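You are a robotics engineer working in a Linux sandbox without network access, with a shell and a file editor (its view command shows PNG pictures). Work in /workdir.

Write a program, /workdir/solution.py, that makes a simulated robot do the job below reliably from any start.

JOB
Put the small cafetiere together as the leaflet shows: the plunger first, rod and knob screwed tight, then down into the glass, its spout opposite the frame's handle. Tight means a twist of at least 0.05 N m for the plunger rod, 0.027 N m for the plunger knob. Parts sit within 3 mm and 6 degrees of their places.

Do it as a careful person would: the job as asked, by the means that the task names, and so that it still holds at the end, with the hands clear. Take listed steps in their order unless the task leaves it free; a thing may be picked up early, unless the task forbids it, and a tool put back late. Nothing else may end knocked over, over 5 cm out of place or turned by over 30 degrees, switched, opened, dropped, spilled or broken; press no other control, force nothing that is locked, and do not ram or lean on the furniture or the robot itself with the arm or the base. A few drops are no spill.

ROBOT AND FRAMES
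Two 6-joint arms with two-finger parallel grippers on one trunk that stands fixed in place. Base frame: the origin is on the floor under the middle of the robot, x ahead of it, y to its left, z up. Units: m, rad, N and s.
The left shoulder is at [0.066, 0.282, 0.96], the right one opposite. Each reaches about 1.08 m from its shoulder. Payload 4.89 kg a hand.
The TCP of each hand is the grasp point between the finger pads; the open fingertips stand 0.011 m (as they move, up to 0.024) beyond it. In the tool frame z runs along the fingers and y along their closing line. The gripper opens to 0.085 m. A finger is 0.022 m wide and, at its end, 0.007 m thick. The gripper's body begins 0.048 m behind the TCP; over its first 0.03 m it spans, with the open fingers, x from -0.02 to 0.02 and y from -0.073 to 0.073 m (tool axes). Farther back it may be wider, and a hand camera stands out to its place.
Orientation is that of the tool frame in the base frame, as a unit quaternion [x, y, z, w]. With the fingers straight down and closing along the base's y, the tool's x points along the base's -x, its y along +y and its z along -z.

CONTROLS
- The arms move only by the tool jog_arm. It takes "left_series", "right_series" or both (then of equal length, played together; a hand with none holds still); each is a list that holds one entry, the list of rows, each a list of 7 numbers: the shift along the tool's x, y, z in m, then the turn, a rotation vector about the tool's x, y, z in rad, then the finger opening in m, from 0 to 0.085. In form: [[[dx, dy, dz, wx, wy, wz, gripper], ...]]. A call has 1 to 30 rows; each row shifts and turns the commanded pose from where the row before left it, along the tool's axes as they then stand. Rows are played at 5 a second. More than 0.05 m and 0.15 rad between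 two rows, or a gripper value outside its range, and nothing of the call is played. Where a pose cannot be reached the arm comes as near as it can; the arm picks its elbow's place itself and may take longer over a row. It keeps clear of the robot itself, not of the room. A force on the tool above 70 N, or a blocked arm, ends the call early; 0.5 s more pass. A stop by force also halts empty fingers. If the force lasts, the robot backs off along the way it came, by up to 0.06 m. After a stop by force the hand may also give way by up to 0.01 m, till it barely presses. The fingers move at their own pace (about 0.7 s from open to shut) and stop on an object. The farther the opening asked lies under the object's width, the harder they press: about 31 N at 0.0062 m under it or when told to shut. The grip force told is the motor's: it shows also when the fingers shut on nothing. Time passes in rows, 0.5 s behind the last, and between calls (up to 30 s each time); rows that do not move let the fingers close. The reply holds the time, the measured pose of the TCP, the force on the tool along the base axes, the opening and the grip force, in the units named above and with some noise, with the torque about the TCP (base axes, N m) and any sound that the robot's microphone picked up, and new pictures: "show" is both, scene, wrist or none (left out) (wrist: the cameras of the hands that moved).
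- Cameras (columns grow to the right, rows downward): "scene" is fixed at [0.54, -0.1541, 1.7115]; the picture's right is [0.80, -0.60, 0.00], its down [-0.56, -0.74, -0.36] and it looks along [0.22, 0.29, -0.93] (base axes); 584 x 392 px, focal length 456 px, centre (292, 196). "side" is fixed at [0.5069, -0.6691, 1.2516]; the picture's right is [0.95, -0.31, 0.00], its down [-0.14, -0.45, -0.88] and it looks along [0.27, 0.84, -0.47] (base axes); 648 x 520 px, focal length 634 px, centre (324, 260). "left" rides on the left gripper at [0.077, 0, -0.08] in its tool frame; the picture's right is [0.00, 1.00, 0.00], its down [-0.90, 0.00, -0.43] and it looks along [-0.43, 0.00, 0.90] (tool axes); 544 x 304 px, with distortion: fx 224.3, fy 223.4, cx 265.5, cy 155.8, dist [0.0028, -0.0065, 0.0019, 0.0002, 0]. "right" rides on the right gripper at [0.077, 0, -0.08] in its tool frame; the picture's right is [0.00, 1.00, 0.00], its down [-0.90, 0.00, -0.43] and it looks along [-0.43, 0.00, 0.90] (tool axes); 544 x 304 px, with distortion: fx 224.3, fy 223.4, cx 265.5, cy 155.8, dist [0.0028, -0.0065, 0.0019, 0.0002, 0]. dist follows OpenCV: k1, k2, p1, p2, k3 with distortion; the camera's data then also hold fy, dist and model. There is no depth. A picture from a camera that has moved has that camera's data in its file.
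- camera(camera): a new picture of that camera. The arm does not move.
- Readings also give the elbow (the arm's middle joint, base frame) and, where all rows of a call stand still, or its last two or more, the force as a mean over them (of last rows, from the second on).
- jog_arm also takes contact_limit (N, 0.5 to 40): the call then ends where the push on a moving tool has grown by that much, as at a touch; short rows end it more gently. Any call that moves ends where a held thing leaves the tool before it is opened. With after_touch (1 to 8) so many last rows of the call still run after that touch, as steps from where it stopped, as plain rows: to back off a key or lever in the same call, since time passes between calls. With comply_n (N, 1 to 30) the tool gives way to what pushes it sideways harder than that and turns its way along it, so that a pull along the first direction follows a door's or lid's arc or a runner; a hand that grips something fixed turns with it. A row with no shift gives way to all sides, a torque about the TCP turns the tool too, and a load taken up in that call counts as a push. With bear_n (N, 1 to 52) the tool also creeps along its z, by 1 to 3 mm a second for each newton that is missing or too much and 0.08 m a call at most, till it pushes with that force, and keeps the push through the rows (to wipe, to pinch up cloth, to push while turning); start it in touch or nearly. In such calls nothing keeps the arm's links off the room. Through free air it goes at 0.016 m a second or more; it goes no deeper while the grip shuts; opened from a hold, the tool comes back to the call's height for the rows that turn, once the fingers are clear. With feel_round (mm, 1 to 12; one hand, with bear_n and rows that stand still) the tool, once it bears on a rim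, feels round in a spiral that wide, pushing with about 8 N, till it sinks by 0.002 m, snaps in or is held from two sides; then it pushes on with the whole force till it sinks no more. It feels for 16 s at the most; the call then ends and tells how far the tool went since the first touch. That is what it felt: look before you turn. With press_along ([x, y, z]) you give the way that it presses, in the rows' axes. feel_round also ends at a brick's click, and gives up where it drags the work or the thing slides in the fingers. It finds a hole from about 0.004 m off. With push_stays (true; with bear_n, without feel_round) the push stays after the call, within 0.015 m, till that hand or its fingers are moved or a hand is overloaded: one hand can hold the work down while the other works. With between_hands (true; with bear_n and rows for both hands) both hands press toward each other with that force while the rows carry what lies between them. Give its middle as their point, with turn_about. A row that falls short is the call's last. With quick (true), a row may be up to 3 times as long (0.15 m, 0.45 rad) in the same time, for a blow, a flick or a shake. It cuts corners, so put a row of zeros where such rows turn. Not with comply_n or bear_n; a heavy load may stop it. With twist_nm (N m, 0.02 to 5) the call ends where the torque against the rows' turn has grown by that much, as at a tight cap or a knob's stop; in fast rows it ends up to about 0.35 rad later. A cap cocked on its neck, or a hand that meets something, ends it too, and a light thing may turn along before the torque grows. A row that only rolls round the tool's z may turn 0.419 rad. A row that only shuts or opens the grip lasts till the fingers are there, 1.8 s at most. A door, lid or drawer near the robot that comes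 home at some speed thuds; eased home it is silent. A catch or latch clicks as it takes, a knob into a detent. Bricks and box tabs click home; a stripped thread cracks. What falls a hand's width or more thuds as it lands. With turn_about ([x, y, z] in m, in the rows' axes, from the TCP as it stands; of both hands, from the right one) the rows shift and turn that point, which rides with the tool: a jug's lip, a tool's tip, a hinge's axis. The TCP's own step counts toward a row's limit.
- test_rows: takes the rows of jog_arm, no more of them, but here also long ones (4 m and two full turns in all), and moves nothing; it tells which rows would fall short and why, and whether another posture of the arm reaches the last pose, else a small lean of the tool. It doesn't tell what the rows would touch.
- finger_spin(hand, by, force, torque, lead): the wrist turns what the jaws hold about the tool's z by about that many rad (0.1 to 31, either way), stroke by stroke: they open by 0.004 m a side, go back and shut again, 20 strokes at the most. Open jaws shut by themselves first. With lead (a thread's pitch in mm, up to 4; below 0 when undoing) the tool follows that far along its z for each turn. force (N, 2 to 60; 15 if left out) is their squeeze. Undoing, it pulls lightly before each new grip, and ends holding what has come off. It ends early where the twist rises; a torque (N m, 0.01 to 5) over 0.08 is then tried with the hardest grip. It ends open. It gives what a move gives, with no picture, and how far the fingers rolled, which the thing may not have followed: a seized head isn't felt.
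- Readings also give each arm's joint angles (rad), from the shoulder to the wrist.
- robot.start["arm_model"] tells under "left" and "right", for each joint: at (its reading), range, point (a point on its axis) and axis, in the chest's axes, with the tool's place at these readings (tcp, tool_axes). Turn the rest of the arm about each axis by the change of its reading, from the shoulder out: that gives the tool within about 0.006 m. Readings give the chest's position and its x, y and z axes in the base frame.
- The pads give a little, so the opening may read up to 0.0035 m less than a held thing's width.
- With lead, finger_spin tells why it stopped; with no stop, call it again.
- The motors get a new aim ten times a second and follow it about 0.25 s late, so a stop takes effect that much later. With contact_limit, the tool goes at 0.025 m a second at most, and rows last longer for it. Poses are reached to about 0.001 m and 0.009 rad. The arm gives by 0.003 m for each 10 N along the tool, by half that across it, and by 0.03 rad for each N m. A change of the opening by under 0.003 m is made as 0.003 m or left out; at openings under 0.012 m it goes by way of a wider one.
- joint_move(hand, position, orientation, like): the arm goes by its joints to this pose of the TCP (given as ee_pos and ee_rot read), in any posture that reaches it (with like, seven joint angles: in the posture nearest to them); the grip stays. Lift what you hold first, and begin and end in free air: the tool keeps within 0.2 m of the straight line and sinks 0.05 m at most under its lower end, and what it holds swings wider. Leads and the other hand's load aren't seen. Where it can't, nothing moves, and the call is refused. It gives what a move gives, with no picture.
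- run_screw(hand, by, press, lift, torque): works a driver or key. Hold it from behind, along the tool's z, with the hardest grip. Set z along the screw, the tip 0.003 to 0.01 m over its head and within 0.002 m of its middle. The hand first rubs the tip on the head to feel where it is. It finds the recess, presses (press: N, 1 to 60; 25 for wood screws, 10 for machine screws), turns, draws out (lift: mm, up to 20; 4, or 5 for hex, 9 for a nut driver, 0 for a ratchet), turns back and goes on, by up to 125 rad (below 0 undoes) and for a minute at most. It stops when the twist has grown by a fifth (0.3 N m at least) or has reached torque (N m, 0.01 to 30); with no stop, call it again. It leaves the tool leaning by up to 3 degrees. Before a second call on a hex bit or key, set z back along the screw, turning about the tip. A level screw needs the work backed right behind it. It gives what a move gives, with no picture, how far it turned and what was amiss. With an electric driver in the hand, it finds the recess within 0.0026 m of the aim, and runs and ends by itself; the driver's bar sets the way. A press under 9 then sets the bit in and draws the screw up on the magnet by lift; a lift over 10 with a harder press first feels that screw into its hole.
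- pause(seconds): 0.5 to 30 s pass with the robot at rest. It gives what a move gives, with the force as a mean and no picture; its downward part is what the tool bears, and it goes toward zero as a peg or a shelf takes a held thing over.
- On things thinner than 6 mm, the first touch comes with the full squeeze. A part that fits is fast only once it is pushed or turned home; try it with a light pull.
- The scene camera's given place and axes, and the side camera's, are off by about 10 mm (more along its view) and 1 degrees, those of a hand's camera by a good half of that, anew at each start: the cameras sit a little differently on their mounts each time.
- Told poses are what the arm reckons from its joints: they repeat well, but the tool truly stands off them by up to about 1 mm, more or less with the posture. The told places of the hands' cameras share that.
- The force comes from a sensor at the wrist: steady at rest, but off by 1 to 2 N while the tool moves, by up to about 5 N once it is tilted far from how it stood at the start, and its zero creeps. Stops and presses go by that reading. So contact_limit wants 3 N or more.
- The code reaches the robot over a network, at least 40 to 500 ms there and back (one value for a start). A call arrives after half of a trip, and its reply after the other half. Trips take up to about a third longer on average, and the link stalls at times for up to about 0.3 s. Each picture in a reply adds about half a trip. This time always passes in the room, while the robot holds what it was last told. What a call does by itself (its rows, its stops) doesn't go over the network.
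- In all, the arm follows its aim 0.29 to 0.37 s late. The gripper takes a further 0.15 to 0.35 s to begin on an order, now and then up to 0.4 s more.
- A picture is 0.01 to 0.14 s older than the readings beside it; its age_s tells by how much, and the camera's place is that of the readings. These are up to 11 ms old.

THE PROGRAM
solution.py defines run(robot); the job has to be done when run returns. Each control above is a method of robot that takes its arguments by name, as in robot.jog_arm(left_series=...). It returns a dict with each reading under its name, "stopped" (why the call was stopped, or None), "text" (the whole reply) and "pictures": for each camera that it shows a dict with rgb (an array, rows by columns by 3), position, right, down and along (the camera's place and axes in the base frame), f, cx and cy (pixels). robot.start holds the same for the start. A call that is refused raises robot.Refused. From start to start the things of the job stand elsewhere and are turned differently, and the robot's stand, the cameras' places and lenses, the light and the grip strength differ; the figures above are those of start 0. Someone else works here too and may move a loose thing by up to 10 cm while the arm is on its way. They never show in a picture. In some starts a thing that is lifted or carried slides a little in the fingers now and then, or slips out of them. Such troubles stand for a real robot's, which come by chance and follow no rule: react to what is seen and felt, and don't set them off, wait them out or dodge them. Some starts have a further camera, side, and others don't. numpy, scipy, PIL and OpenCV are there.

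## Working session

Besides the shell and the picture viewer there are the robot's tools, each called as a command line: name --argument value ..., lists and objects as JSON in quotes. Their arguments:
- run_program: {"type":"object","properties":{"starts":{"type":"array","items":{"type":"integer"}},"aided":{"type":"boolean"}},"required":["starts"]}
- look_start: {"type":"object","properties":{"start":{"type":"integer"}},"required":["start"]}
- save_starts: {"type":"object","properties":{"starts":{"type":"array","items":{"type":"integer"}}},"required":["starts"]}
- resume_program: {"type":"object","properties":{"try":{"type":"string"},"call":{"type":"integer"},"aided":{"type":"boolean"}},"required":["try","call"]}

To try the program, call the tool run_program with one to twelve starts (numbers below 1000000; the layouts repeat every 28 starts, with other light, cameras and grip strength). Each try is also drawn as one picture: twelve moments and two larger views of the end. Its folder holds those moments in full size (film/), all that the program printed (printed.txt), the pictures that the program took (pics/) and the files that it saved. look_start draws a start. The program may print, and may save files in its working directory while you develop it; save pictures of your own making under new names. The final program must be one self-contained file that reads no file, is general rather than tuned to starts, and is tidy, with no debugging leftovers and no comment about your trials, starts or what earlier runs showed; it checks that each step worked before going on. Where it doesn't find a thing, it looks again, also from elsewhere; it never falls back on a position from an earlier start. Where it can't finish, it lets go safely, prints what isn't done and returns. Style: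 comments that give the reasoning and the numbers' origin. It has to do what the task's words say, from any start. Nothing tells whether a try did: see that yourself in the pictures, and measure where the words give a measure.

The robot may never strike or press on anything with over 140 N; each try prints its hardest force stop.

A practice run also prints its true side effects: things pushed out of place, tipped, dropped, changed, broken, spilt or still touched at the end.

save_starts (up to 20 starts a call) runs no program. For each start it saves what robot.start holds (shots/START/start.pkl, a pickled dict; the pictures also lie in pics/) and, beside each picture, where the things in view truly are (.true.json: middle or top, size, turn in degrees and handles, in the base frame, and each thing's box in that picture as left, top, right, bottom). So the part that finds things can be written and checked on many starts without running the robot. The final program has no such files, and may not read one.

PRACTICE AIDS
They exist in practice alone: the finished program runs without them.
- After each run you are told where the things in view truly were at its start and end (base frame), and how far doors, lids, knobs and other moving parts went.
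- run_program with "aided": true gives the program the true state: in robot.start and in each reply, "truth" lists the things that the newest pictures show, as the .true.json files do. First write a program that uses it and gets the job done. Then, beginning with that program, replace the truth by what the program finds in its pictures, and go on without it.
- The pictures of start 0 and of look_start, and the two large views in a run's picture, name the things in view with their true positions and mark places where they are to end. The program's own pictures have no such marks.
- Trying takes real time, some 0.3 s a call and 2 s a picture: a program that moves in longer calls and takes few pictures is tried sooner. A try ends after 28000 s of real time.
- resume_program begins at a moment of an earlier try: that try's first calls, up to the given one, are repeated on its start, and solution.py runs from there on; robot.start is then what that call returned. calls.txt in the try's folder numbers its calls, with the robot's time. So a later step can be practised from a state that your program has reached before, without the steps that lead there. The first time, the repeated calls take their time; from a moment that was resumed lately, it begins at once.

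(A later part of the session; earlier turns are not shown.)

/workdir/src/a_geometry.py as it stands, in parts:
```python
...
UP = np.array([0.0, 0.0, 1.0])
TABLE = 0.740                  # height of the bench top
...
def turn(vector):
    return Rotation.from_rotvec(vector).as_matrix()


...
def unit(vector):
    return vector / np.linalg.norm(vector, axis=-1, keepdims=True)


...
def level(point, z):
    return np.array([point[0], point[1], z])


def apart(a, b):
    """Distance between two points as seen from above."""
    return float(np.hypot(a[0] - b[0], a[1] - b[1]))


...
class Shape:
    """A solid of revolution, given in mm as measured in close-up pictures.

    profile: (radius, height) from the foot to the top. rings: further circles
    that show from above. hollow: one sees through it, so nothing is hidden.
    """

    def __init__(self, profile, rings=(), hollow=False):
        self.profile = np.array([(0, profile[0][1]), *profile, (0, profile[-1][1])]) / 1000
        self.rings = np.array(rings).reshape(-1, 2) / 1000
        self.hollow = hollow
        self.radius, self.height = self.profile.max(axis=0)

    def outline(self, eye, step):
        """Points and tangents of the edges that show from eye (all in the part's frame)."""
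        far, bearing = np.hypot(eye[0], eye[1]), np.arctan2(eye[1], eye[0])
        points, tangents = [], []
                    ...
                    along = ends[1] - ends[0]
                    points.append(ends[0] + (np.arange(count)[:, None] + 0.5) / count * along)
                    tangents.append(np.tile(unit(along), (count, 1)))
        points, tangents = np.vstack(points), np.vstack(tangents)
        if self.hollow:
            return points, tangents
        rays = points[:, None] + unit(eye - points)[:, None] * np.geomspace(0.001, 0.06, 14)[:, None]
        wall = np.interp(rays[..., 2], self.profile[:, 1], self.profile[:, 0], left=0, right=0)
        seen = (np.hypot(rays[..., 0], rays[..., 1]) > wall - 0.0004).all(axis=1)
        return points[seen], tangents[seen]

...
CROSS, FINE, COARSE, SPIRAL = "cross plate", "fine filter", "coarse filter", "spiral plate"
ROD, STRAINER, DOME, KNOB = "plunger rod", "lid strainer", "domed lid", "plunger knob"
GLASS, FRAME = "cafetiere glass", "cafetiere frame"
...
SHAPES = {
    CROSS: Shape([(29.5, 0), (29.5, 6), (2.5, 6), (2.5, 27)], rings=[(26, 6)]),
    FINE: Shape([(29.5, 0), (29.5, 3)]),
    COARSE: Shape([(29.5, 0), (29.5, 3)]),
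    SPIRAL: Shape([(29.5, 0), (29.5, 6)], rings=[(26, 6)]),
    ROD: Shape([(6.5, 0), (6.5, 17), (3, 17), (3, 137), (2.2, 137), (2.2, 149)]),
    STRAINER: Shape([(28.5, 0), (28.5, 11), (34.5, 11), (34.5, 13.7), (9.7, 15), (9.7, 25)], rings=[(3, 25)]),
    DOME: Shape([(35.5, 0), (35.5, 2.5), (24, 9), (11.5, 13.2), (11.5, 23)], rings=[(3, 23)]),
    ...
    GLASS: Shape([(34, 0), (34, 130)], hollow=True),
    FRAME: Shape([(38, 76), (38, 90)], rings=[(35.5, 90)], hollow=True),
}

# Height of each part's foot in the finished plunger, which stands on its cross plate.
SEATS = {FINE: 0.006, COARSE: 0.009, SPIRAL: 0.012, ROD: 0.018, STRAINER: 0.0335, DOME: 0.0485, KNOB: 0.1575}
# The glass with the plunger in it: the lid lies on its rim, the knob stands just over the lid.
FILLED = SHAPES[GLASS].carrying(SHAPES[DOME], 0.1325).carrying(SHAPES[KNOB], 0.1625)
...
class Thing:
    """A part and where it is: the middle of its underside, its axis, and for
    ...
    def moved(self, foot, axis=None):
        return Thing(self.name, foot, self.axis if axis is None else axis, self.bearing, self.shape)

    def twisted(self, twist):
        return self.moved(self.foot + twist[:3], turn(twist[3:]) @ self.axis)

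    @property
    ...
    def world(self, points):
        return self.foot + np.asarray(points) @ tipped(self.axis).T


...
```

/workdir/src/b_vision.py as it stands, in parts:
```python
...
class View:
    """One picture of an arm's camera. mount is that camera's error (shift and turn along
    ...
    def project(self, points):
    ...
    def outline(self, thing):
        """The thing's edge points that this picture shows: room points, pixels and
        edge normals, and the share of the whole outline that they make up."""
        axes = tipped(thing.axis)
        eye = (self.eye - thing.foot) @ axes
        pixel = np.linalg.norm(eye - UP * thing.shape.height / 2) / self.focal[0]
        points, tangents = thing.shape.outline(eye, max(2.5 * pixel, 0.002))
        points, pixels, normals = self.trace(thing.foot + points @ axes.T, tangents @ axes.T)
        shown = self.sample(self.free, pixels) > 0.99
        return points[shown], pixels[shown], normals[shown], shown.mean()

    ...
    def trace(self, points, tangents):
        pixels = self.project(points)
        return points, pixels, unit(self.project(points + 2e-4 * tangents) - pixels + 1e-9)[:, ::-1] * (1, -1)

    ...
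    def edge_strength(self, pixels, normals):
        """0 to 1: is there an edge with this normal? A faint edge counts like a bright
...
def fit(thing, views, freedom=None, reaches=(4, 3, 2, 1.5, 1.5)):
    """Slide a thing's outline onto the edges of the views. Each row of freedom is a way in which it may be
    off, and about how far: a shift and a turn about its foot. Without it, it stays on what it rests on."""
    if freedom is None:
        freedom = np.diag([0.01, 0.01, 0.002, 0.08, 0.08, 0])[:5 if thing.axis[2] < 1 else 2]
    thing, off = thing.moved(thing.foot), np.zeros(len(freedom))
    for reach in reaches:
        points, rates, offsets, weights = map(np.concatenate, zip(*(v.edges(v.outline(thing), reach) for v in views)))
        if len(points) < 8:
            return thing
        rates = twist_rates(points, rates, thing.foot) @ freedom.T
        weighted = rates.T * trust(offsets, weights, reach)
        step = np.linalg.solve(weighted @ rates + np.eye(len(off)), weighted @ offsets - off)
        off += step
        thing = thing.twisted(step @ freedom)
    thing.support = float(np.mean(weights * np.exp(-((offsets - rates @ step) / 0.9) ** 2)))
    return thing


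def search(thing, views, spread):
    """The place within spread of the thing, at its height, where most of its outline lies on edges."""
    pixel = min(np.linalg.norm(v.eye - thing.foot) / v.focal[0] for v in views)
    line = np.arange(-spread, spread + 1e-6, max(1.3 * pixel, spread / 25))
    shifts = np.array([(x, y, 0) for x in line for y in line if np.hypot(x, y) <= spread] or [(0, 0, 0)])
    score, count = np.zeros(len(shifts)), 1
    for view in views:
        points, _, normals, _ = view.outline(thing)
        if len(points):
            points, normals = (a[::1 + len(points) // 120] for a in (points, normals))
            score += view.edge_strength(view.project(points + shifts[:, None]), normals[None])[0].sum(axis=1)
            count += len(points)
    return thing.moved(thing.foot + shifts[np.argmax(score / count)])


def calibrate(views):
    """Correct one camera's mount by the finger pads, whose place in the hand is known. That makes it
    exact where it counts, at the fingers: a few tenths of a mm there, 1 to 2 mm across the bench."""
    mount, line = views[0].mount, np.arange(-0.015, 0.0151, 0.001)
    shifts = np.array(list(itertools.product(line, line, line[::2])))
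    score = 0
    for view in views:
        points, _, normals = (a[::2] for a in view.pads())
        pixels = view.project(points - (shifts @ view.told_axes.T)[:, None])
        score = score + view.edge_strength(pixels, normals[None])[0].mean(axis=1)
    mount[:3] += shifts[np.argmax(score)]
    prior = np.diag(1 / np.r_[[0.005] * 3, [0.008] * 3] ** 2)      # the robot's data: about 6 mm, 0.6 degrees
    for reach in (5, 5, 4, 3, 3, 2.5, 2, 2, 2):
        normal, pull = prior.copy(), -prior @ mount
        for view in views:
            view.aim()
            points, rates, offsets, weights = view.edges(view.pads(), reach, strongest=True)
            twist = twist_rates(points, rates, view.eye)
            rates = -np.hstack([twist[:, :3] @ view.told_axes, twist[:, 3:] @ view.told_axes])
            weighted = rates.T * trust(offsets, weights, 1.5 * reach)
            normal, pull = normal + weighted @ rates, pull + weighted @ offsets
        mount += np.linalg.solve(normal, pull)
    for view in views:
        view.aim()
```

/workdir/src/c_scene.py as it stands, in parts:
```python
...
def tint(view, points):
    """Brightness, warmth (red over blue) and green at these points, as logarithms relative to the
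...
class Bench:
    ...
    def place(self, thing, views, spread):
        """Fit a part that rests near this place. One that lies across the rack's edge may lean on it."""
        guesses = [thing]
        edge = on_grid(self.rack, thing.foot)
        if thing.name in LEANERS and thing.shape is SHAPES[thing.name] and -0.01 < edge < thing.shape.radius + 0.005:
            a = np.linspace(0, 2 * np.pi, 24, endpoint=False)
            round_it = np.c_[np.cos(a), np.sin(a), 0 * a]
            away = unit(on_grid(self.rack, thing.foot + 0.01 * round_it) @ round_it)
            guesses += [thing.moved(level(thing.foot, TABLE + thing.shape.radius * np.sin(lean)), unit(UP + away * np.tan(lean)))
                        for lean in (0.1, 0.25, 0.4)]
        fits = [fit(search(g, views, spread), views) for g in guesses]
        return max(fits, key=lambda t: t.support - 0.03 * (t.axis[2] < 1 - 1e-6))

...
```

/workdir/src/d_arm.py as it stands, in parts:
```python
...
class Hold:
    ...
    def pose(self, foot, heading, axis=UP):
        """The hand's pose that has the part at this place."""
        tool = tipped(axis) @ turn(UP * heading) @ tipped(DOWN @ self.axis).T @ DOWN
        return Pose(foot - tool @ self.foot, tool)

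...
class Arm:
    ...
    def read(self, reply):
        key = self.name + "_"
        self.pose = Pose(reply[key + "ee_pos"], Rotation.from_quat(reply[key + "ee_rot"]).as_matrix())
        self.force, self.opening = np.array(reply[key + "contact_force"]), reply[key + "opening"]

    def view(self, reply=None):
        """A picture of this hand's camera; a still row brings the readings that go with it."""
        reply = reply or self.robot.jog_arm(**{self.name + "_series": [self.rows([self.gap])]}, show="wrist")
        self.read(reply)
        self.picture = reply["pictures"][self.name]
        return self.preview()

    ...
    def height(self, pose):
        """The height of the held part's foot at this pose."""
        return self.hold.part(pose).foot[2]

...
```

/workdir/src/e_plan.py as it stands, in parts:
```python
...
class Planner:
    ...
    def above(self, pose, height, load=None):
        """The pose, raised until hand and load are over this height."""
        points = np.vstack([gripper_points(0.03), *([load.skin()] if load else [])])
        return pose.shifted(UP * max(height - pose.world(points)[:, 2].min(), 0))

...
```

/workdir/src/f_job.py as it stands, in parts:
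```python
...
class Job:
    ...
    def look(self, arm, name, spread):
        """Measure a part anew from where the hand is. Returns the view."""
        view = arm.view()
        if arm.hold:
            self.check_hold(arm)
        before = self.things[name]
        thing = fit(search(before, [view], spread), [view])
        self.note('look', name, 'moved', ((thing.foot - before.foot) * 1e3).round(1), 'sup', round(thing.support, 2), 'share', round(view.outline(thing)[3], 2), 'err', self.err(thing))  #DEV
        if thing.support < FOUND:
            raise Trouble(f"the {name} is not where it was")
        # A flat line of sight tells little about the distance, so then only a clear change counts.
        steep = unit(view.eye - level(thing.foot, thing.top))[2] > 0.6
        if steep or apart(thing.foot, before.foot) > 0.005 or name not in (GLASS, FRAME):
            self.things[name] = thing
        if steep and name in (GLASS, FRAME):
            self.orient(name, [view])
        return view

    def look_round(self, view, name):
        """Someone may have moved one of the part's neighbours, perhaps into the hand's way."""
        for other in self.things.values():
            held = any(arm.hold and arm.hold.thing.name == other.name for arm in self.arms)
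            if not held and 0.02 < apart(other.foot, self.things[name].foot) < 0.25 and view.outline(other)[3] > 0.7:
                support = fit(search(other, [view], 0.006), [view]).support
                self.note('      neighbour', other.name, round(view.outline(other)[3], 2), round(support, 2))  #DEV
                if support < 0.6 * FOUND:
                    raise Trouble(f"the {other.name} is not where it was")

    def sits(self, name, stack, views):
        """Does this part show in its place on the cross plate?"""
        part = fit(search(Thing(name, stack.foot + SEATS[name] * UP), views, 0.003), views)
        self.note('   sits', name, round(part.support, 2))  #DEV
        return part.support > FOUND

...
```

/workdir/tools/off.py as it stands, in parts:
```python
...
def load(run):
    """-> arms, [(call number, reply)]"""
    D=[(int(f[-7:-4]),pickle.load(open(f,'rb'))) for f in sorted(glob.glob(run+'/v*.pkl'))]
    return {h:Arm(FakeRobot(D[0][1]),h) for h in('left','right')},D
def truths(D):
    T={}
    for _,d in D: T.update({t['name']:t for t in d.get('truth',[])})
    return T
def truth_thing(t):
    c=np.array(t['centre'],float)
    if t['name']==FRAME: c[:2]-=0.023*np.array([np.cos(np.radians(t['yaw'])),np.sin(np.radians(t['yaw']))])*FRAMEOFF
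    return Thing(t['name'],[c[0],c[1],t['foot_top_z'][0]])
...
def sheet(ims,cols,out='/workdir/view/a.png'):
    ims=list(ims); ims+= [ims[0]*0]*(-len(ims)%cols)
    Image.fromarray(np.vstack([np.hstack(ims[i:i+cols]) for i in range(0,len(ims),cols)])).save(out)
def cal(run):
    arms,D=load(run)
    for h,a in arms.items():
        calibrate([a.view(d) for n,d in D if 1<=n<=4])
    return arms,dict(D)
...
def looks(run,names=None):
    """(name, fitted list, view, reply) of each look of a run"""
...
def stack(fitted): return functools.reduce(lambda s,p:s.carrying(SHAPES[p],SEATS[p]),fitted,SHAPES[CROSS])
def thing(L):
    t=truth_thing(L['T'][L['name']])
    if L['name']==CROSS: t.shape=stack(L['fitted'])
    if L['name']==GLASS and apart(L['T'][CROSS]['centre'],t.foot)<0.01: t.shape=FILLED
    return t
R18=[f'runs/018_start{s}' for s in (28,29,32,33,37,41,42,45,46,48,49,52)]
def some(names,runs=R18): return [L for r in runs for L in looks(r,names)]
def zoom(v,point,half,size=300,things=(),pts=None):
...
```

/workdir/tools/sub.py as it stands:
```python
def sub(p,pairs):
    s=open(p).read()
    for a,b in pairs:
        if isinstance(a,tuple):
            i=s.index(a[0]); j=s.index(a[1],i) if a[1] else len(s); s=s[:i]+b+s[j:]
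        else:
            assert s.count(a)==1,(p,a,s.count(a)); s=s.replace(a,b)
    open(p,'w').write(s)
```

View /workdir/view/a.png

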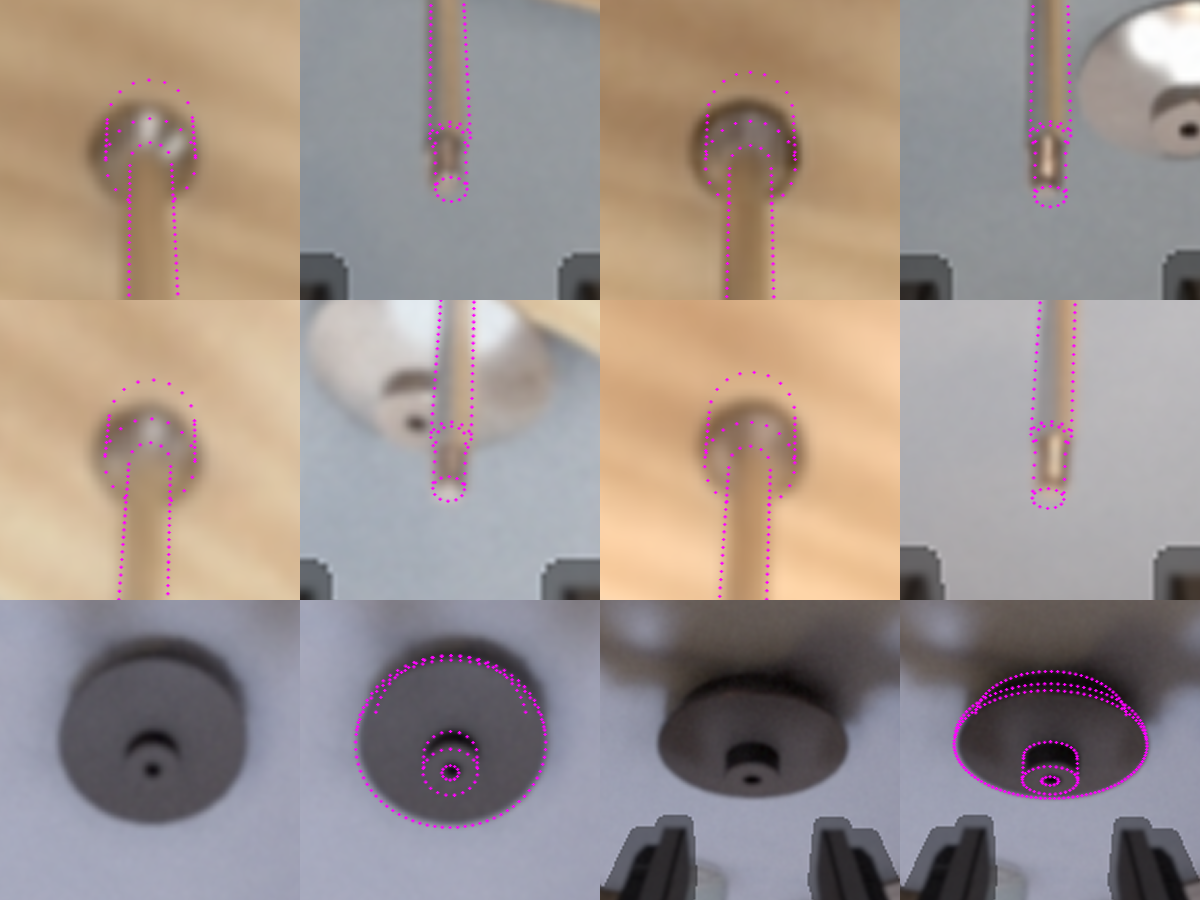

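```bash
cd /workdir; cat > dev/w4.py <<'E'
exec(open('/workdir/tools/off.py').read())
S=some([STRAINER],R18[-1:])
for L in S[:3]:
    t=thing(L); v=L['view']
    a=fit(t,[v]); s=search(t,[v],0.02); b=fit(s,[v])
    print(L['n'],v.noise,'truthfit',(a.foot-t.foot)*1e3,round(a.support,2),'search',(s.foot-t.foot)*1e3,(b.foot-t.foot)*1e3,round(b.support,2))
L=S[1]; t=thing(L); v=L['view']
a=fit(t,[v])
g=View.__new__(View); g.__dict__.update(v.__dict__); g.rgb=(v.rgb*2.2).clip(0,255)
sheet([zoom(g,t.foot+.012*UP,.045,500),zoom(g,t.foot+.012*UP,.045,500,things=[t]),zoom(g,t.foot+.012*UP,.045,500,things=[a])],3)
E
OMP_NUM_THREADS=1 python dev/w4.py; cat dev/u3.py
```

```text
176 1.115527629852295 truthfit [0.38 0.63 0.  ] 0.42 search [-1.84  4.76  0.  ] [-2.16  6.05  0.  ] 0.28
178 1.10365891456604 truthfit [0.63 0.29 0.  ] 0.43 search [1.13 0.17 0.  ] [0.71 0.34 0.  ] 0.44
186 1.1130192279815674 truthfit [0.42 0.61 0.  ] 0.41 search [-0.18 -0.18  0.  ] [0.39 0.56 0.  ] 0.41
exec(open('/workdir/tools/off.py').read())
from multiprocessing import Pool
Ls=[L for s in (0,6,20,24) for L in looks(f'/workdir/runs/017_start{s}')]
Ls=[L for L in Ls if L['T'][L['name']]['tilt']<2]
def ev(L):
    t=thing(L); f=fit(t,[L['view']],reaches=(3,2,1.5,1.5)); e=(f.foot-t.foot)[:2]*1e3
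    d=unit((t.foot-L['view'].eye)[:2]); return f.support,e@d,np.cross(d,e)
def model(P):
    SHAPES[STRAINER]=Shape([(P['s_r'],0),(P['s_r'],P['s_z0']),(P['s_R'],P['s_z0']),(P['s_R'],P['s_z1']),(P['s_h'],P['s_z2']),(P['s_h'],25)],rings=[(P['s_o'],25)])
    SHAPES[DOME]=Shape([(P['d_R'],0),(P['d_R'],P['d_z0']),(24,P['d_zm']),(P['d_h'],P['d_z1']),(P['d_h'],23)],rings=[(P['d_o'],23)])
    a=np.radians([-55,-25,0,25,50,72]); SHAPES[KNOB]=Shape(np.c_[P['k_r']*np.cos(a),np.r_[0,P['k_z']+P['k_r']*np.sin(a[1:])]])
    SHAPES[ROD]=Shape([(P['r_R'],0),(P['r_R'],P['r_z']),(P['r_r'],P['r_z2']),(P['r_r'],P['r_z3']),(P['r_t'],P['r_z3']),(P['r_t'],149)])
    SHAPES[CROSS]=Shape([(P['c_R'],0),(P['c_R'],6),(P['c_r'],6),(P['c_r'],27)],rings=[(P['c_i'],6)])
    SHAPES[SPIRAL]=Shape([(P['p_R'],0),(P['p_R'],6)],rings=[(P['p_i'],6)])
P0=dict(s_r=28.5,s_z0=11.5,s_R=34.5,s_z1=13.5,s_z2=13.5,s_h=9.7,s_o=3.3,d_R=35.5,d_z0=1.5,d_zm=9,d_z1=13,d_h=11.5,d_o=3.3,k_r=12.4,k_z=10.5,r_R=6.5,r_z=17,r_z2=17,r_r=3,r_z3=137,r_t=2.2,c_R=29.5,c_r=2.5,c_i=26,p_R=29.5,p_i=26)
SEL=dict(s=lambda L:L['name']==STRAINER or L['name']==CROSS and L['fitted'][-1:]==[STRAINER],d=lambda L:L['name']==DOME or L['name']==CROSS and L['fitted'][-1:]==[DOME],k=lambda L:L['name']==KNOB or L['name']==CROSS and L['fitted'][-1:]==[KNOB],
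  r=lambda L:L['name']==ROD or L['name']==CROSS and L['fitted'][-1:]==[ROD],c=lambda L:L['name']==CROSS and not L['fitted'],p=lambda L:L['name']==SPIRAL or L['name']==CROSS and L['fitted'][-1:]==[SPIRAL])
def opt(g):
    P=dict(P0); S=[L for L in Ls if SEL[g](L)][:24]
    def f():
        model(P); R=np.array([ev(L) for L in S]); return R[:,0].mean()-0.01*np.minimum((R[:,1:]**2).sum(1),9).mean(),R
    b,R0=f(); R=R0
    for st in (1,0.5,0.25):
        for _ in range(2):
            for k in [k for k in P if k[0]==g]:
                for sg in (1,-1):
                    while True:
                        P[k]+=sg*st; v,R1=f()
                        if v>b+0.001: b,R=v,R1
                        else: P[k]-=sg*st; break
    return g,len(S),{k:v for k,v in P.items() if k[0]==g},R0.mean(0),R.mean(0),R.std(0),R[:,0].min()
if __name__=='__main__':
    with Pool(2) as p:
        for r in p.map(opt,list(SEL)): print(*r)
```

View /workdir/view/a.png

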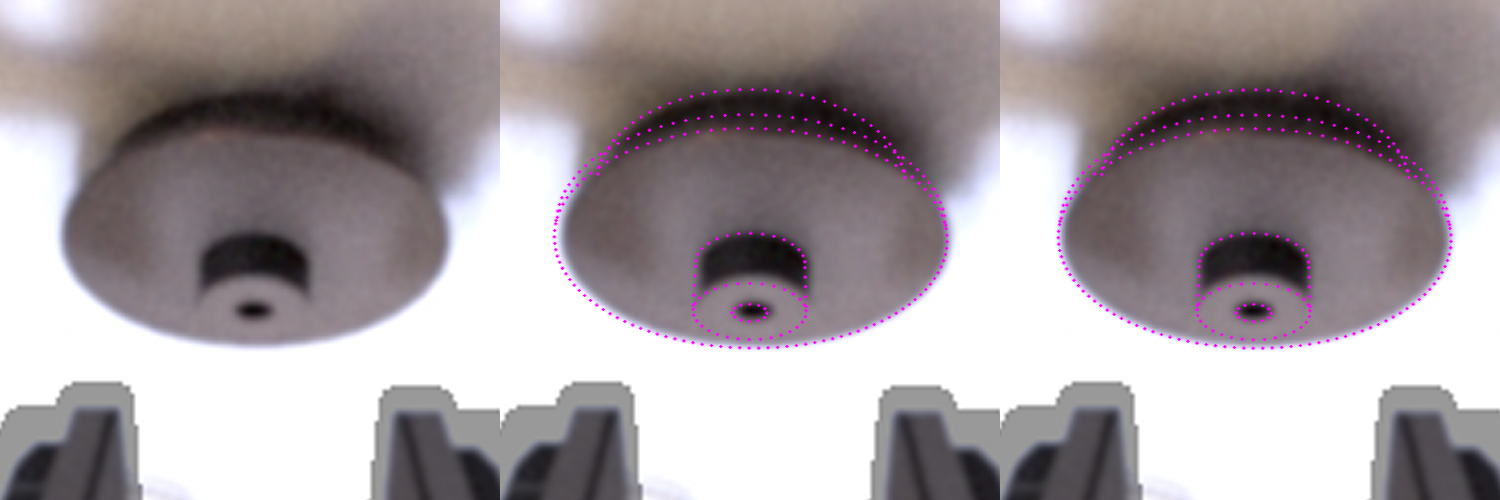

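```bash
cd /workdir; cat > dev/w5.py <<'E'
exec(open('/workdir/tools/off.py').read())
r,z=np.meshgrid(np.arange(-60,100,0.5),np.arange(100,-5,-0.5))
x,y=np.meshgrid(np.arange(-55,100,0.5),np.arange(-52.5,52.5,0.5))
A=[];B={h:[] for h in (3,8,83,90)}
for run in R18:
    arms,D=cal(run)
    for n,d in D.items():
        T={t['name']:t for t in d['truth']}
        if FRAME not in T or n==0 or (GLASS in T and apart(T[GLASS]['centre'],T[FRAME]['centre'])<0.05): continue
        for h in d['pictures']:
            t=truth_thing(T[FRAME]); a=np.radians(T[FRAME]['yaw']); u=np.array([np.cos(a),np.sin(a),0]); w=np.cross(UP,u)
            arms[h].read(d); eye=arms[h].pose.world(arms[h].eye)
            if np.linalg.norm(eye-t.foot)>0.42: continue
            v=arms[h].view(d); ray=unit(v.eye-t.foot-0.05*UP-0.05*u)
            if v.outline(t)[3]<0.9: continue
            if abs(ray@w)>0.5: A.append(tint(v,t.foot+r[...,None]*u/1e3+z[...,None]*UP/1e3)[...,0].astype(np.float32))
            if ray[2]>0.8:
                for hh in B: B[hh].append(tint(v,t.foot+x[...,None]*u/1e3+y[...,None]*w/1e3+hh*UP/1e3)[...,0].astype(np.float32))
print(len(A),len(B[3]))
def im(L):
    m=np.nanmedian(L,axis=0); g=(np.nan_to_num(m)*110+170).clip(0,255).astype(np.uint8); g=cv2.resize(g,None,fx=2,fy=2,interpolation=cv2.INTER_CUBIC); g=np.dstack([g]*3)
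    return g
a=im(A)
for k in range(-60,100,10): a[::6,(k+60)*4]=(255,0,0)
for k in range(0,100,10): a[(100-k)*4,::6]=(255,0,0)
out=[a[:420,:620]]
for hh in B:
    b=im(B[hh])
    for k in range(-50,100,10): b[::6,(k+55)*4]=(255,0,0)
    for k in range(-50,51,10): b[int((52.5+k)*4),::6]=(255,0,0)
    out.append(b[:420,:620])
sheet(out,2)
E
OMP_NUM_THREADS=1 python dev/w5.py 2>&1 | grep -v Warn | tail -3
```

```text
72 151
```

View /workdir/view/a.png

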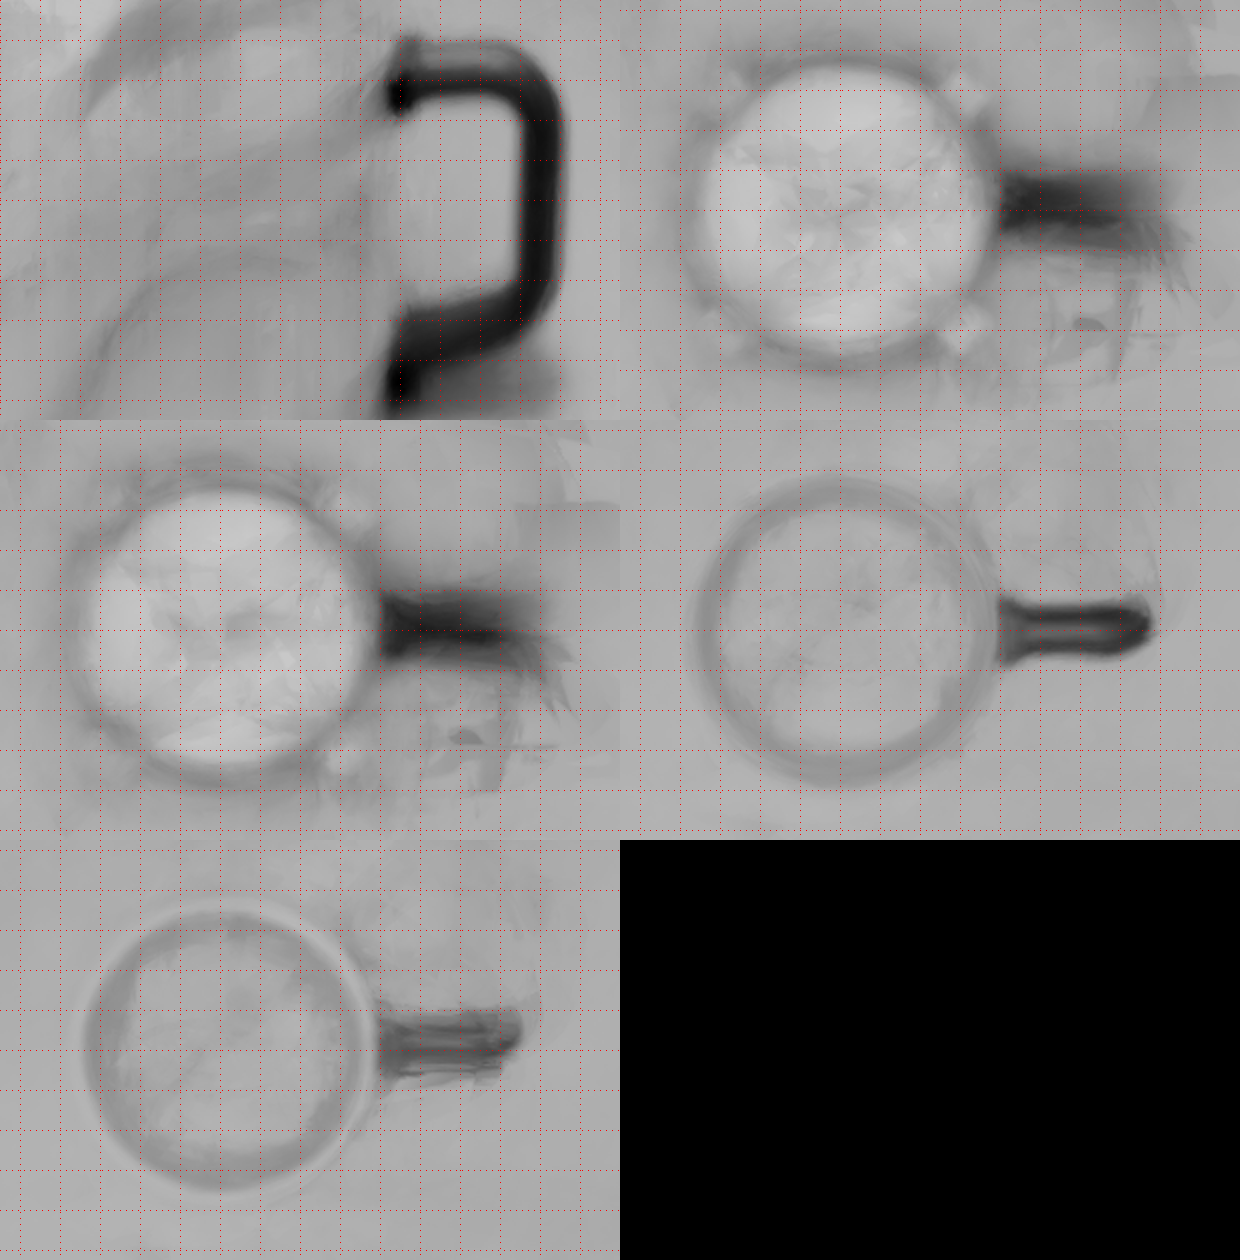

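```bash
cd /workdir; cat > tools/pecks.py <<'E'
import re,sys,glob,collections
R=collections.defaultdict(list)
for f in sorted(glob.glob(f'runs/{sys.argv[1]}_start*/log.txt')):
    cur=None
    for l in open(f):
        m=re.search(r'\] STEP (.*)',l)
        if m: cur=[]; R[m[1][:22]].append((f.split('start')[1][:-8],cur))
        m=re.search(r'peck \[(.*?)\] sunk (\S+) (\w)',l)
        if m: cur.append(m[2]+('' if m[3]=='F' else '!'))
for k,v in R.items():
    if any(c for _,c in v): print(k,'|',' ; '.join(f"{s}: {' '.join(c[:8])}{' …%d'%len(c) if len(c)>8 else ''}" for s,c in v if c))
E
python tools/pecks.py 018
```

```text
put the fine filter on | 28: 16.5 ; 29: 16.2 ; 32: 16.4 ; 33: 15.6 ; 37: 15.6 ; 41: 15.5 ; 42: 15.8 ; 45: 16.9 ; 46: 16.2 ; 48: 16.0 ; 49: 15.9 ; 52: 16.0
put the coarse filter  | 28: 1.7! 1.2! 1.5! 2.2! 13.1 ; 29: 13.1 ; 32: 13.3 ; 33: 12.4 ; 37: 13.3 ; 41: 12.5 ; 42: 12.9 ; 45: 1.5! 1.1! 0.7! 1.6! 13.2 ; 46: 12.9 ; 48: 13.1 ; 49: 12.7 ; 52: 1.4! 1.3! 12.7
put the spiral plate o | 28: 10.3 ; 29: 9.9 ; 32: 1.1! 1.3! 1.6! 10.7 ; 33: 10.0 ; 37: 9.8 ; 41: 10.3 ; 42: 1.1! 1.1! 1.4! 9.2 ; 45: 10.2 ; 46: 9.7 ; 48: 9.7 ; 49: 10.3 ; 52: 10.2
put the plunger rod on | 28: 3.9! ; 29: -0.5! 3.6! ; 32: 4.0! ; 33: -15.4! -15.5! -15.4! -15.6! -15.5! -15.5! -15.5! -15.4! …18 ; 37: 3.9! ; 41: -0.3! -0.2! 4.0! ; 42: 1.6! 1.4! 1.4! 1.5! 1.8! 1.7! 1.5! 1.6! …12 ; 45: 4.2! ; 46: -0.2! 4.1! ; 48: 4.2! ; 49: 0.9! 3.0! ; 52: -0.1! -0.1! 4.2!
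put the lid strainer o | 28: 6.1 7.6 ; 29: 6.1 7.7 ; 37: 6.2 8.0 ; 41: 6.2 -1.6! 8.3 ; 45: 6.2 7.7 ; 46: 5.8 7.5 ; 48: 5.9 8.1 ; 49: 3.1! 3.9! 6.1 0.6! 7.7
put the domed lid on | 28: 6.4 8.7 ; 29: 5.6 8.2 ; 37: 6.1 8.4 ; 41: 6.5 7.7 ; 45: 5.2 8.2 ; 46: 6.3 7.8 ; 48: 5.9 8.1 ; 49: 6.6 7.2
put the plunger knob o | 28: 4.2 ; 29: 1.2! 0.9! 1.2! 1.5! 4.0! ; 37: 4.1! ; 41: 2.7! ; 45: 1.9! 4.4! ; 48: 3.9! ; 49: 4.2!
lower the plunger into | 28: 12.8 ; 29: 12.2 ; 37: 12.1 ; 41: 12.4 ; 45: 11.6 ; 48: 11.0 ; 49: 12.5
set the glass into the | 28: 12.8 ; 29: 12.1 ; 37: 11.9 ; 41: 12.6 ; 45: 11.9 ; 49: 11.8
```

```bash
cd /workdir; python - <<'E'
exec(open('tools/sub.py').read())
sub('src/a_geometry.py',[
('''    that show from above. hollow: one sees through it, so nothing is hidden.
    """

    def __init__(self, profile, rings=(), hollow=False):''','''    that show from above. hollow: one sees through it, so nothing is hidden.
    sunk: how deep it stands in a hole, out of sight.
    """

    def __init__(self, profile, rings=(), hollow=False, sunk=0):'''),
('        self.hollow = hollow\n','        self.hollow, self.sunk = hollow, sunk / 1000\n'),
('''        seen = (np.hypot(rays[..., 0], rays[..., 1]) > wall - 0.0004).all(axis=1)
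''','''        seen = (np.hypot(rays[..., 0], rays[..., 1]) > wall - 0.0004).all(axis=1) & (points[:, 2] >= self.sunk)
'''),
('(2.2, 137), (2.2, 149)]),','(2.2, 137), (2.2, 149)], sunk=14),'),
('''

# Height of each part's foot''','''# The frame's handle is a tube; its middle runs through these points (radius, height).
HANDLE = np.array([(46, 82.5), (62, 82.5), (71, 79), (75.5, 70), (74, 31), (71, 24), (63, 19.5), (46, 15)]) / 1000
HANDLE_RADIUS = 0.006

# Height of each part's foot'''),
('''        return self.moved(self.foot + twist[:3], turn(twist[3:]) @ self.axis)
''','''        bearing = None if self.bearing is None else self.bearing + twist[5]
        return Thing(self.name, self.foot + twist[:3], turn(twist[3:]) @ self.axis, bearing, self.shape)

    @property
    def handled(self):
        """Is this the frame, with its handle's bearing known?"""
        return self.name == FRAME and self.bearing is not None

    def handle(self, eye):
        """Points and tangents of the handle's two edges as they show from eye."""
        line = np.vstack([np.linspace(a, b, 1 + int(np.linalg.norm(b - a) / 0.003), endpoint=False)
                          for a, b in zip(HANDLE, HANDLE[1:])])
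        line = self.foot + line @ [[np.cos(self.bearing), np.sin(self.bearing), 0], UP]
        tangents = unit(np.gradient(line, axis=0))
        sides = np.cross(tangents, unit(eye - line))
        clear = np.linalg.norm(sides, axis=1) > 0.4        # a piece that points at the eye has no edges of its own
        return np.vstack([(line + k * HANDLE_RADIUS * unit(sides))[clear] for k in (1, -1)]), np.tile(tangents[clear], (2, 1))
'''),
])
sub('src/b_vision.py',[
('''        points, pixels, normals = self.trace(thing.foot + points @ axes.T, tangents @ axes.T)
''','''        pieces = [(thing.foot + points @ axes.T, tangents @ axes.T), *([thing.handle(self.eye)] if thing.handled else [])]
        points, pixels, normals = self.trace(*map(np.vstack, zip(*pieces)))
'''),
('''        freedom = np.diag([0.01, 0.01, 0.002, 0.08, 0.08, 0])[:5 if thing.axis[2] < 1 else 2]
''','''        leans = thing.axis[2] < 1
        freedom = np.diag([0.01, 0.01, 0.002, 0.08, 0.08, 0.1])[[True, True, leans, leans, leans, thing.handled]]
'''),
(('def search(thing','def calibrate'),'''def locate(thing, views, spread):
    """Fit the thing within spread of its place, at its height. Ringed parts match their own
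    outline in more than one way, so the three likeliest places are all tried."""
    pixel = min(np.linalg.norm(v.eye - thing.foot) / v.focal[0] for v in views)
    count = min(int(spread / (1.3 * pixel)) + 1, 25)
    x, y = np.mgrid[-count:count + 1, -count:count + 1] * spread / count
    shifts, score = np.stack([x, y, 0 * x], -1), np.zeros(x.shape)
    for view in views:
        points, _, normals, _ = view.outline(thing)
        if len(points):
            points, normals = (a[::1 + len(points) // 120] for a in (points, normals))
            pixels = view.project(points + shifts.reshape(-1, 1, 3))
            score += view.edge_strength(pixels, normals[None])[0].sum(axis=1).reshape(x.shape)
    score *= np.hypot(x, y) <= spread
    peaks = (score == ndimage.maximum_filter(score, 3)) & (score >= 0.7 * score.max())
    starts = shifts[peaks][np.argsort(-score[peaks])[:3]] if score.any() else [0 * UP]
    return max((fit(thing.moved(thing.foot + shift), views) for shift in starts), key=lambda t: t.support)


'''),
])
import re
for f in ('src/c_scene.py','src/f_job.py'):
    s=open(f).read()
    s=s.replace('fit(search(g, views, spread), views)','locate(g, views, spread)').replace('fit(search(before, [view], spread), [view])','locate(before, [view], spread)').replace('fit(search(other, [view], 0.006), [view])','locate(other, [view], 0.006)').replace('fit(search(Thing(name, stack.foot + SEATS[name] * UP), views, 0.003), views)','locate(Thing(name, stack.foot + SEATS[name] * UP), views, 0.003)')
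    open(f,'w').write(s); assert 'search(' not in s
E
cat > dev/w6.py <<'E'
exec(open('/workdir/tools/off.py').read())
g=sys.argv[1]
NAME=dict(f=FRAME,s=STRAINER,r=ROD,g=GLASS)[g]
Ls=[L for L in some([NAME],R18+[f'runs/017_start{s}' for s in (0,6,20,24)]) if L['T'][L['name']]['tilt']<2]
if g=='f':
    Ls=[L for L in Ls]
    for run in R18[::2]:
        arms,D=cal(run); T=truths([(n,d) for n,d in D.items() if n<=4])
        vs=[arms[h].view(D[n]) for n in (1,2,3,4) for h in arms]; t=truth_thing(T[FRAME])
        vs=sorted([v for v in vs if v.outline(t)[3]>0.9],key=lambda v:np.linalg.norm(v.eye-t.foot))[:3]
        Ls+=[dict(view=v,T=T,name=FRAME,n=0,run=run) for v in vs]
def th(L):
    t=thing(L)
    if g=='f': t.bearing=np.radians(L['T'][FRAME]['yaw'])
    return t
def ev(L):
    t=th(L); f=fit(t,[L['view']],reaches=(3,2,1.5,1.5)); e=(f.foot-t.foot)[:2]*1e3
    d=unit((t.foot-L['view'].eye)[:2]); return f.support,e@d,d[0]*e[1]-d[1]*e[0],np.degrees(f.bearing-t.bearing) if g=='f' else 0
def model(P):
    global HANDLE,HANDLE_RADIUS
    SHAPES[STRAINER]=Shape([(P['s_r'],0),(P['s_r'],P['s_z0']),(P['s_R'],P['s_z0']),(P['s_R'],P['s_z1']),(P['s_h'],P['s_z2']),(P['s_h'],25)],rings=[(P['s_o'],25)])
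    SHAPES[ROD]=Shape([(P['r_R'],0),(P['r_R'],P['r_z']),(P['r_r'],P['r_z']),(P['r_r'],P['r_z3']),(P['r_t'],P['r_z3']),(P['r_t'],P['r_top'])],sunk=14)
    SHAPES[FRAME]=Shape([(P['f_R'],P['f_z']-0.01),(P['f_R'],P['f_z'])],rings=[(P['f_r'],P['f_z']),(P['f_b'],P['f_bz'])],hollow=True)
    SHAPES[FRAME].profile=np.array([(0,P['f_z']),(P['f_R'],P['f_z']),(0,P['f_z']+0.01)])/1e3
    HANDLE=np.array([(46,P['f_h1']),(62,P['f_h1']),(P['f_h2'],79),(P['f_h3'],70),(P['f_h4'],31),(P['f_h5'],24),(63,P['f_h6']),(46,P['f_h7'])])/1e3; HANDLE_RADIUS=P['f_hr']/1e3
P=dict(s_r=28.5,s_z0=11,s_R=34.5,s_z1=13.7,s_z2=15,s_h=9.7,s_o=3,r_R=6.5,r_z=17,r_r=3,r_z3=137,r_t=2.2,r_top=149,f_R=38,f_z=90,f_r=35.5,f_b=35,f_bz=6,f_h1=82.5,f_h2=71,f_h3=75.5,f_h4=74,f_h5=71,f_h6=19.5,f_h7=15,f_hr=6)
def f():
    model(P); R=np.array([ev(L) for L in Ls]); return R[:,0].mean()-0.01*np.minimum((R[:,1:]**2).sum(1),9).mean(),R
R=np.array([ev(L) for L in Ls]); print('old',len(Ls),R.mean(0),R.std(0),R[:,0].min())
b,R=f(); print('start',R.mean(0),R.std(0),R[:,0].min())
for st in (1,0.5):
    for k in [k for k in P if k[0]==g]:
        for sg in (1,-1):
            while True:
                P[k]+=sg*st; v,R1=f()
                if v>b+0.001: b,R=v,R1
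                else: P[k]-=sg*st; break
print({k:v for k,v in P.items() if k[0]==g},R.mean(0),R.std(0),R[:,0].min(),np.abs(R).max(0))
E
export OMP_NUM_THREADS=1; (python dev/w6.py f > /tmp/f.txt 2>&1 &) ; python dev/w6.py r; python dev/w6.py s; sleep 20; cat /tmp/f.txt
```

```text
old 34 [ 0.52  0.4  -0.13  0.  ] [0.06 0.33 0.38 0.  ] 0.3704229902821393
start [ 0.52  0.4  -0.13  0.  ] [0.06 0.33 0.38 0.  ] 0.3704229902821393
{'r_R': 8.0, 'r_z': 14.0, 'r_r': 3.0, 'r_z3': 139.5, 'r_t': 2.2, 'r_top': 148.0} [ 0.6  -0.04 -0.14  0.  ] [0.06 0.4  0.38 0.  ] 0.4387917995062368 [0.71 0.86 0.85 0.  ]
old 33 [0.48 0.06 0.01 0.  ] [0.1  0.46 0.39 0.  ] 0.2483064141570088
start [0.48 0.06 0.01 0.  ] [0.1  0.46 0.39 0.  ] 0.2483064141570088
{'s_r': 28.5, 's_z0': 12.0, 's_R': 34.5, 's_z1': 13.7, 's_z2': 15.0, 's_h': 9.7, 's_o': 3.0} [ 0.49  0.07 -0.02  0.  ] [0.09 0.44 0.39 0.  ] 0.2650564614407198 [0.65 1.18 1.   0.  ]
old 45 [ 0.39 -0.29 -0.09 -0.07] [0.1  0.39 0.42 0.46] 0.19579640838418347
start [ 0.43 -0.09 -0.02  0.01] [0.09 0.43 0.45 0.36] 0.2755386857204461
{'f_R': 38.0, 'f_z': 89.5, 'f_r': 35.5, 'f_b': 34.5, 'f_bz': 7.0, 'f_h1': 82.5, 'f_h2': 71.0, 'f_h3': 76.0, 'f_h4': 74.0, 'f_h5': 71.0, 'f_h6': 19.5, 'f_h7': 15.0, 'f_hr': 5.5} [ 0.47  0.03 -0.08  0.01] [0.08 0.52 0.51 0.54] 0.30443067754536196 [0.71 1.05 1.36 1.43]
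```

```bash
cd /workdir; python - <<'E'
exec(open('tools/sub.py').read())
sub('src/a_geometry.py',[
('Shape([(38, 76), (38, 90)], rings=[(35.5, 90)], hollow=True),','Shape([(38, 90)], rings=[(35.5, 90), (34.5, 7)], hollow=True),      # its sides mirror the bench'),
('(3, 137), (2.2, 137)','(3, 139), (2.2, 139)'),('(28.5, 11), (34.5, 11)','(28.5, 12), (34.5, 12)'),
('HANDLE_RADIUS = 0.006','HANDLE_RADIUS = 0.0055'),('(75.5, 70)','(76, 70)')])
E
cat > dev/w7.py <<'E'
exec(open('/workdir/tools/off.py').read())
import collections
rng=np.random.default_rng(0); R=collections.defaultdict(list)
for run in R18[int(sys.argv[1])::2]:
    for L in looks(run):
        T=L['T']; v=L['view']
        if T[L['name']]['tilt']>2: continue
        t=thing(L); key=L['name'][:14]+(str(len(L['fitted'])) if L['name']==CROSS else '')
        steep=unit(v.eye-level(t.foot,t.top))[2]>0.6
        if L['name'] in (GLASS,FRAME): key+=f' steep{int(steep)}'+' filled'*(t.shape is FILLED)
        g=t.moved(t.foot+np.r_[rng.normal(0,0.002,2),0])
        if L['name']==FRAME: t.bearing=np.radians(T[FRAME]['yaw']); g.bearing=t.bearing+rng.normal(0,0.04)
        f=locate(g,[v],0.02); e=(f.foot-t.foot)[:2]*1e3; d=unit((t.foot-v.eye)[:2])
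        R[key].append((f.support,e@d,d[0]*e[1]-d[1]*e[0],np.degrees(f.bearing-t.bearing) if t.handled else 0))
        if L['name']==GLASS and apart(truth_thing(T[FRAME]).foot,t.foot)<0.01:
            b=np.radians(T[FRAME]['yaw']); g=Thing(FRAME,level(f.foot,TABLE),bearing=b+rng.normal(0,0.06))
            for nm,fr in (('free',None),('tied',np.diag([0.0005,0.0005,0,0,0,0.1])[[0,1,5]])):
                h=fit(g,[v],fr,reaches=(6,4,3,2,1.5,1.5)); e=(h.foot-truth_thing(T[FRAME]).foot)[:2]*1e3
                R[f'framed {nm} steep{int(steep)}'].append((h.support,*e,np.degrees(h.bearing-b)))
pickle.dump(dict(R),open(f'/tmp/w7_{sys.argv[1]}.pkl','wb'))
E
export OMP_NUM_THREADS=1; python dev/w7.py 0 & python dev/w7.py 1; wait; cat > dev/w7b.py <<'E'
import pickle,numpy as np
np.set_printoptions(precision=2,suppress=True)
A,B=[pickle.load(open(f'/tmp/w7_{i}.pkl','rb')) for i in (0,1)]
for k in sorted({*A,*B}):
    r=np.array(A.get(k,[])+B.get(k,[])); print(f'{k:30}{len(r):3} sup {r[:,0].min():.2f} {r[:,0].mean():.2f}',r[:,1:].mean(0),r[:,1:].std(0),np.abs(r[:,1:]).max(0))
E
python dev/w7b.py
```

```text
cafetiere fram steep0          13 sup 0.33 0.41 [-0.65 -0.43  0.34] [1.44 0.85 1.34] [3.58 2.77 2.9 ]
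cafetiere fram steep1          12 sup 0.30 0.44 [-0.4   0.02 -0.65] [1.65 1.02 1.11] [3.32 2.74 2.47]
cafetiere glas steep0 filled   24 sup 0.35 0.41 [ 0.87 -0.36  0.  ] [0.84 0.87 0.  ] [2.24 2.12 0.  ]
cafetiere glas steep1          14 sup 0.33 0.45 [-0.82 -0.96  0.  ] [0.71 1.01 0.  ] [1.94 2.59 0.  ]
cafetiere glas steep1 filled   15 sup 0.35 0.44 [-0.28 -0.22  0.  ] [0.97 0.64 0.  ] [2.06 1.75 0.  ]
coarse filter                  24 sup 0.45 0.75 [-0.38 -0.01  0.  ] [0.55 0.61 0.  ] [1.32 1.23 0.  ]
cross plate0                   56 sup 0.22 0.60 [-0.17  0.02  0.  ] [0.95 0.51 0.  ] [4.12 1.4  0.  ]
cross plate1                   36 sup 0.32 0.56 [-0.08  0.03  0.  ] [0.78 0.71 0.  ] [1.58 1.85 0.  ]
cross plate2                   36 sup 0.43 0.56 [-0.6   0.07  0.  ] [0.63 0.75 0.  ] [2.19 1.59 0.  ]
cross plate3                   46 sup 0.35 0.57 [-0.43  0.12  0.  ] [0.56 0.59 0.  ] [1.4  1.49 0.  ]
cross plate4                   98 sup 0.32 0.44 [-0.08 -0.13  0.  ] [1.47 0.58 0.  ] [3.94 1.48 0.  ]
cross plate5                   24 sup 0.37 0.43 [ 0.21 -0.2   0.  ] [0.85 0.64 0.  ] [2.01 1.41 0.  ]
cross plate6                   22 sup 0.42 0.46 [-0.34 -0.58  0.  ] [0.89 0.55 0.  ] [1.74 1.46 0.  ]
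cross plate7                   42 sup 0.35 0.44 [-0.48 -0.42  0.  ] [0.74 0.45 0.  ] [2.52 1.64 0.  ]
domed lid                      14 sup 0.40 0.57 [-0.37 -0.32  0.  ] [0.99 0.67 0.  ] [2.28 2.04 0.  ]
fine filter                    24 sup 0.31 0.59 [-0.14 -0.15  0.  ] [0.68 0.42 0.  ] [1.5  0.86 0.  ]
framed free steep0             10 sup 0.05 0.18 [ 0.96 -0.29 -1.35] [1.38 0.54 2.72] [3.38 0.93 5.31]
framed free steep1              8 sup 0.15 0.26 [ 0.36 -0.57  0.22] [1.17 0.7  3.28] [1.71 1.5  6.15]
framed tied steep0             10 sup 0.03 0.16 [ 1.21 -0.6  -1.13] [1.1  0.59 2.69] [3.16 1.5  4.88]
framed tied steep1              8 sup 0.14 0.26 [ 0.42 -0.57  0.15] [1.08 0.66 3.28] [1.73 1.47 6.1 ]
lid strainer                   21 sup 0.36 0.48 [0.08 0.05 0.  ] [0.87 0.58 0.  ] [2.25 1.01 0.  ]
plunger knob                   14 sup 0.42 0.54 [-0.47 -0.39  0.  ] [0.97 0.44 0.  ] [2.14 1.2  0.  ]
plunger rod                    26 sup 0.41 0.53 [-0.04 -0.12  0.  ] [1.02 0.42 0.  ] [2.77 0.86 0.  ]
spiral plate                   24 sup 0.49 0.70 [-0.24 -0.15  0.  ] [0.42 0.55 0.  ] [1.2  1.39 0.  ]
```

```bash
cd /workdir; cat > dev/w8.py <<'E'
exec(open('/workdir/tools/off.py').read())
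rng=np.random.default_rng(0); ims=[]; k=0
for run in R18:
    for L in looks(run,[CROSS,GLASS]):
        T=L['T']; v=L['view']; t=thing(L)
        if L['name']==CROSS and len(L['fitted'])==4 and k<4 and '42' not in run and '33' not in run:
            f=locate(t.moved(t.foot+np.r_[rng.normal(0,0.002,2),0]),[v],0.02)
            if apart(f.foot,t.foot)>0.0028:
                k+=1; a=fit(t,[v]); print(run,L['n'],(f.foot-t.foot)*1e3,round(f.support,2),(a.foot-t.foot)*1e3,round(a.support,2))
                ims+=[zoom(v,t.foot+0.015*UP,0.045,things=[a]),zoom(v,t.foot+0.015*UP,0.045,things=[f])]
        if L['name']==GLASS and apart(truth_thing(T[FRAME]).foot,t.foot)<0.01 and run[-2:] in ('29','37','41','49') and L is not None:
            g=truth_thing(T[FRAME]); g.bearing=np.radians(T[FRAME]['yaw'])
            if unit(v.eye-level(t.foot,t.top))[2]>0.6: ims2=globals().setdefault('I2',[]); ims2.append(zoom(v,t.foot+0.07*UP,0.11,things=[g]))
sheet(ims+I2[:4],4)
E
OMP_NUM_THREADS=1 python dev/w8.py
```

```text
runs/018_start29 135 [ 2.71 -0.86  0.  ] 0.35 [ 0.39 -0.44  0.  ] 0.41
runs/018_start45 127 [3.89 0.58 0.  ] 0.48 [0.32 0.27 0.  ] 0.53
runs/018_start45 132 [1.53 3.   0.  ] 0.42 [-0.49 -0.17  0.  ] 0.4
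runs/018_start49 165 [2.6  5.25 0.  ] 0.35 [0.15 0.41 0.  ] 0.34
```

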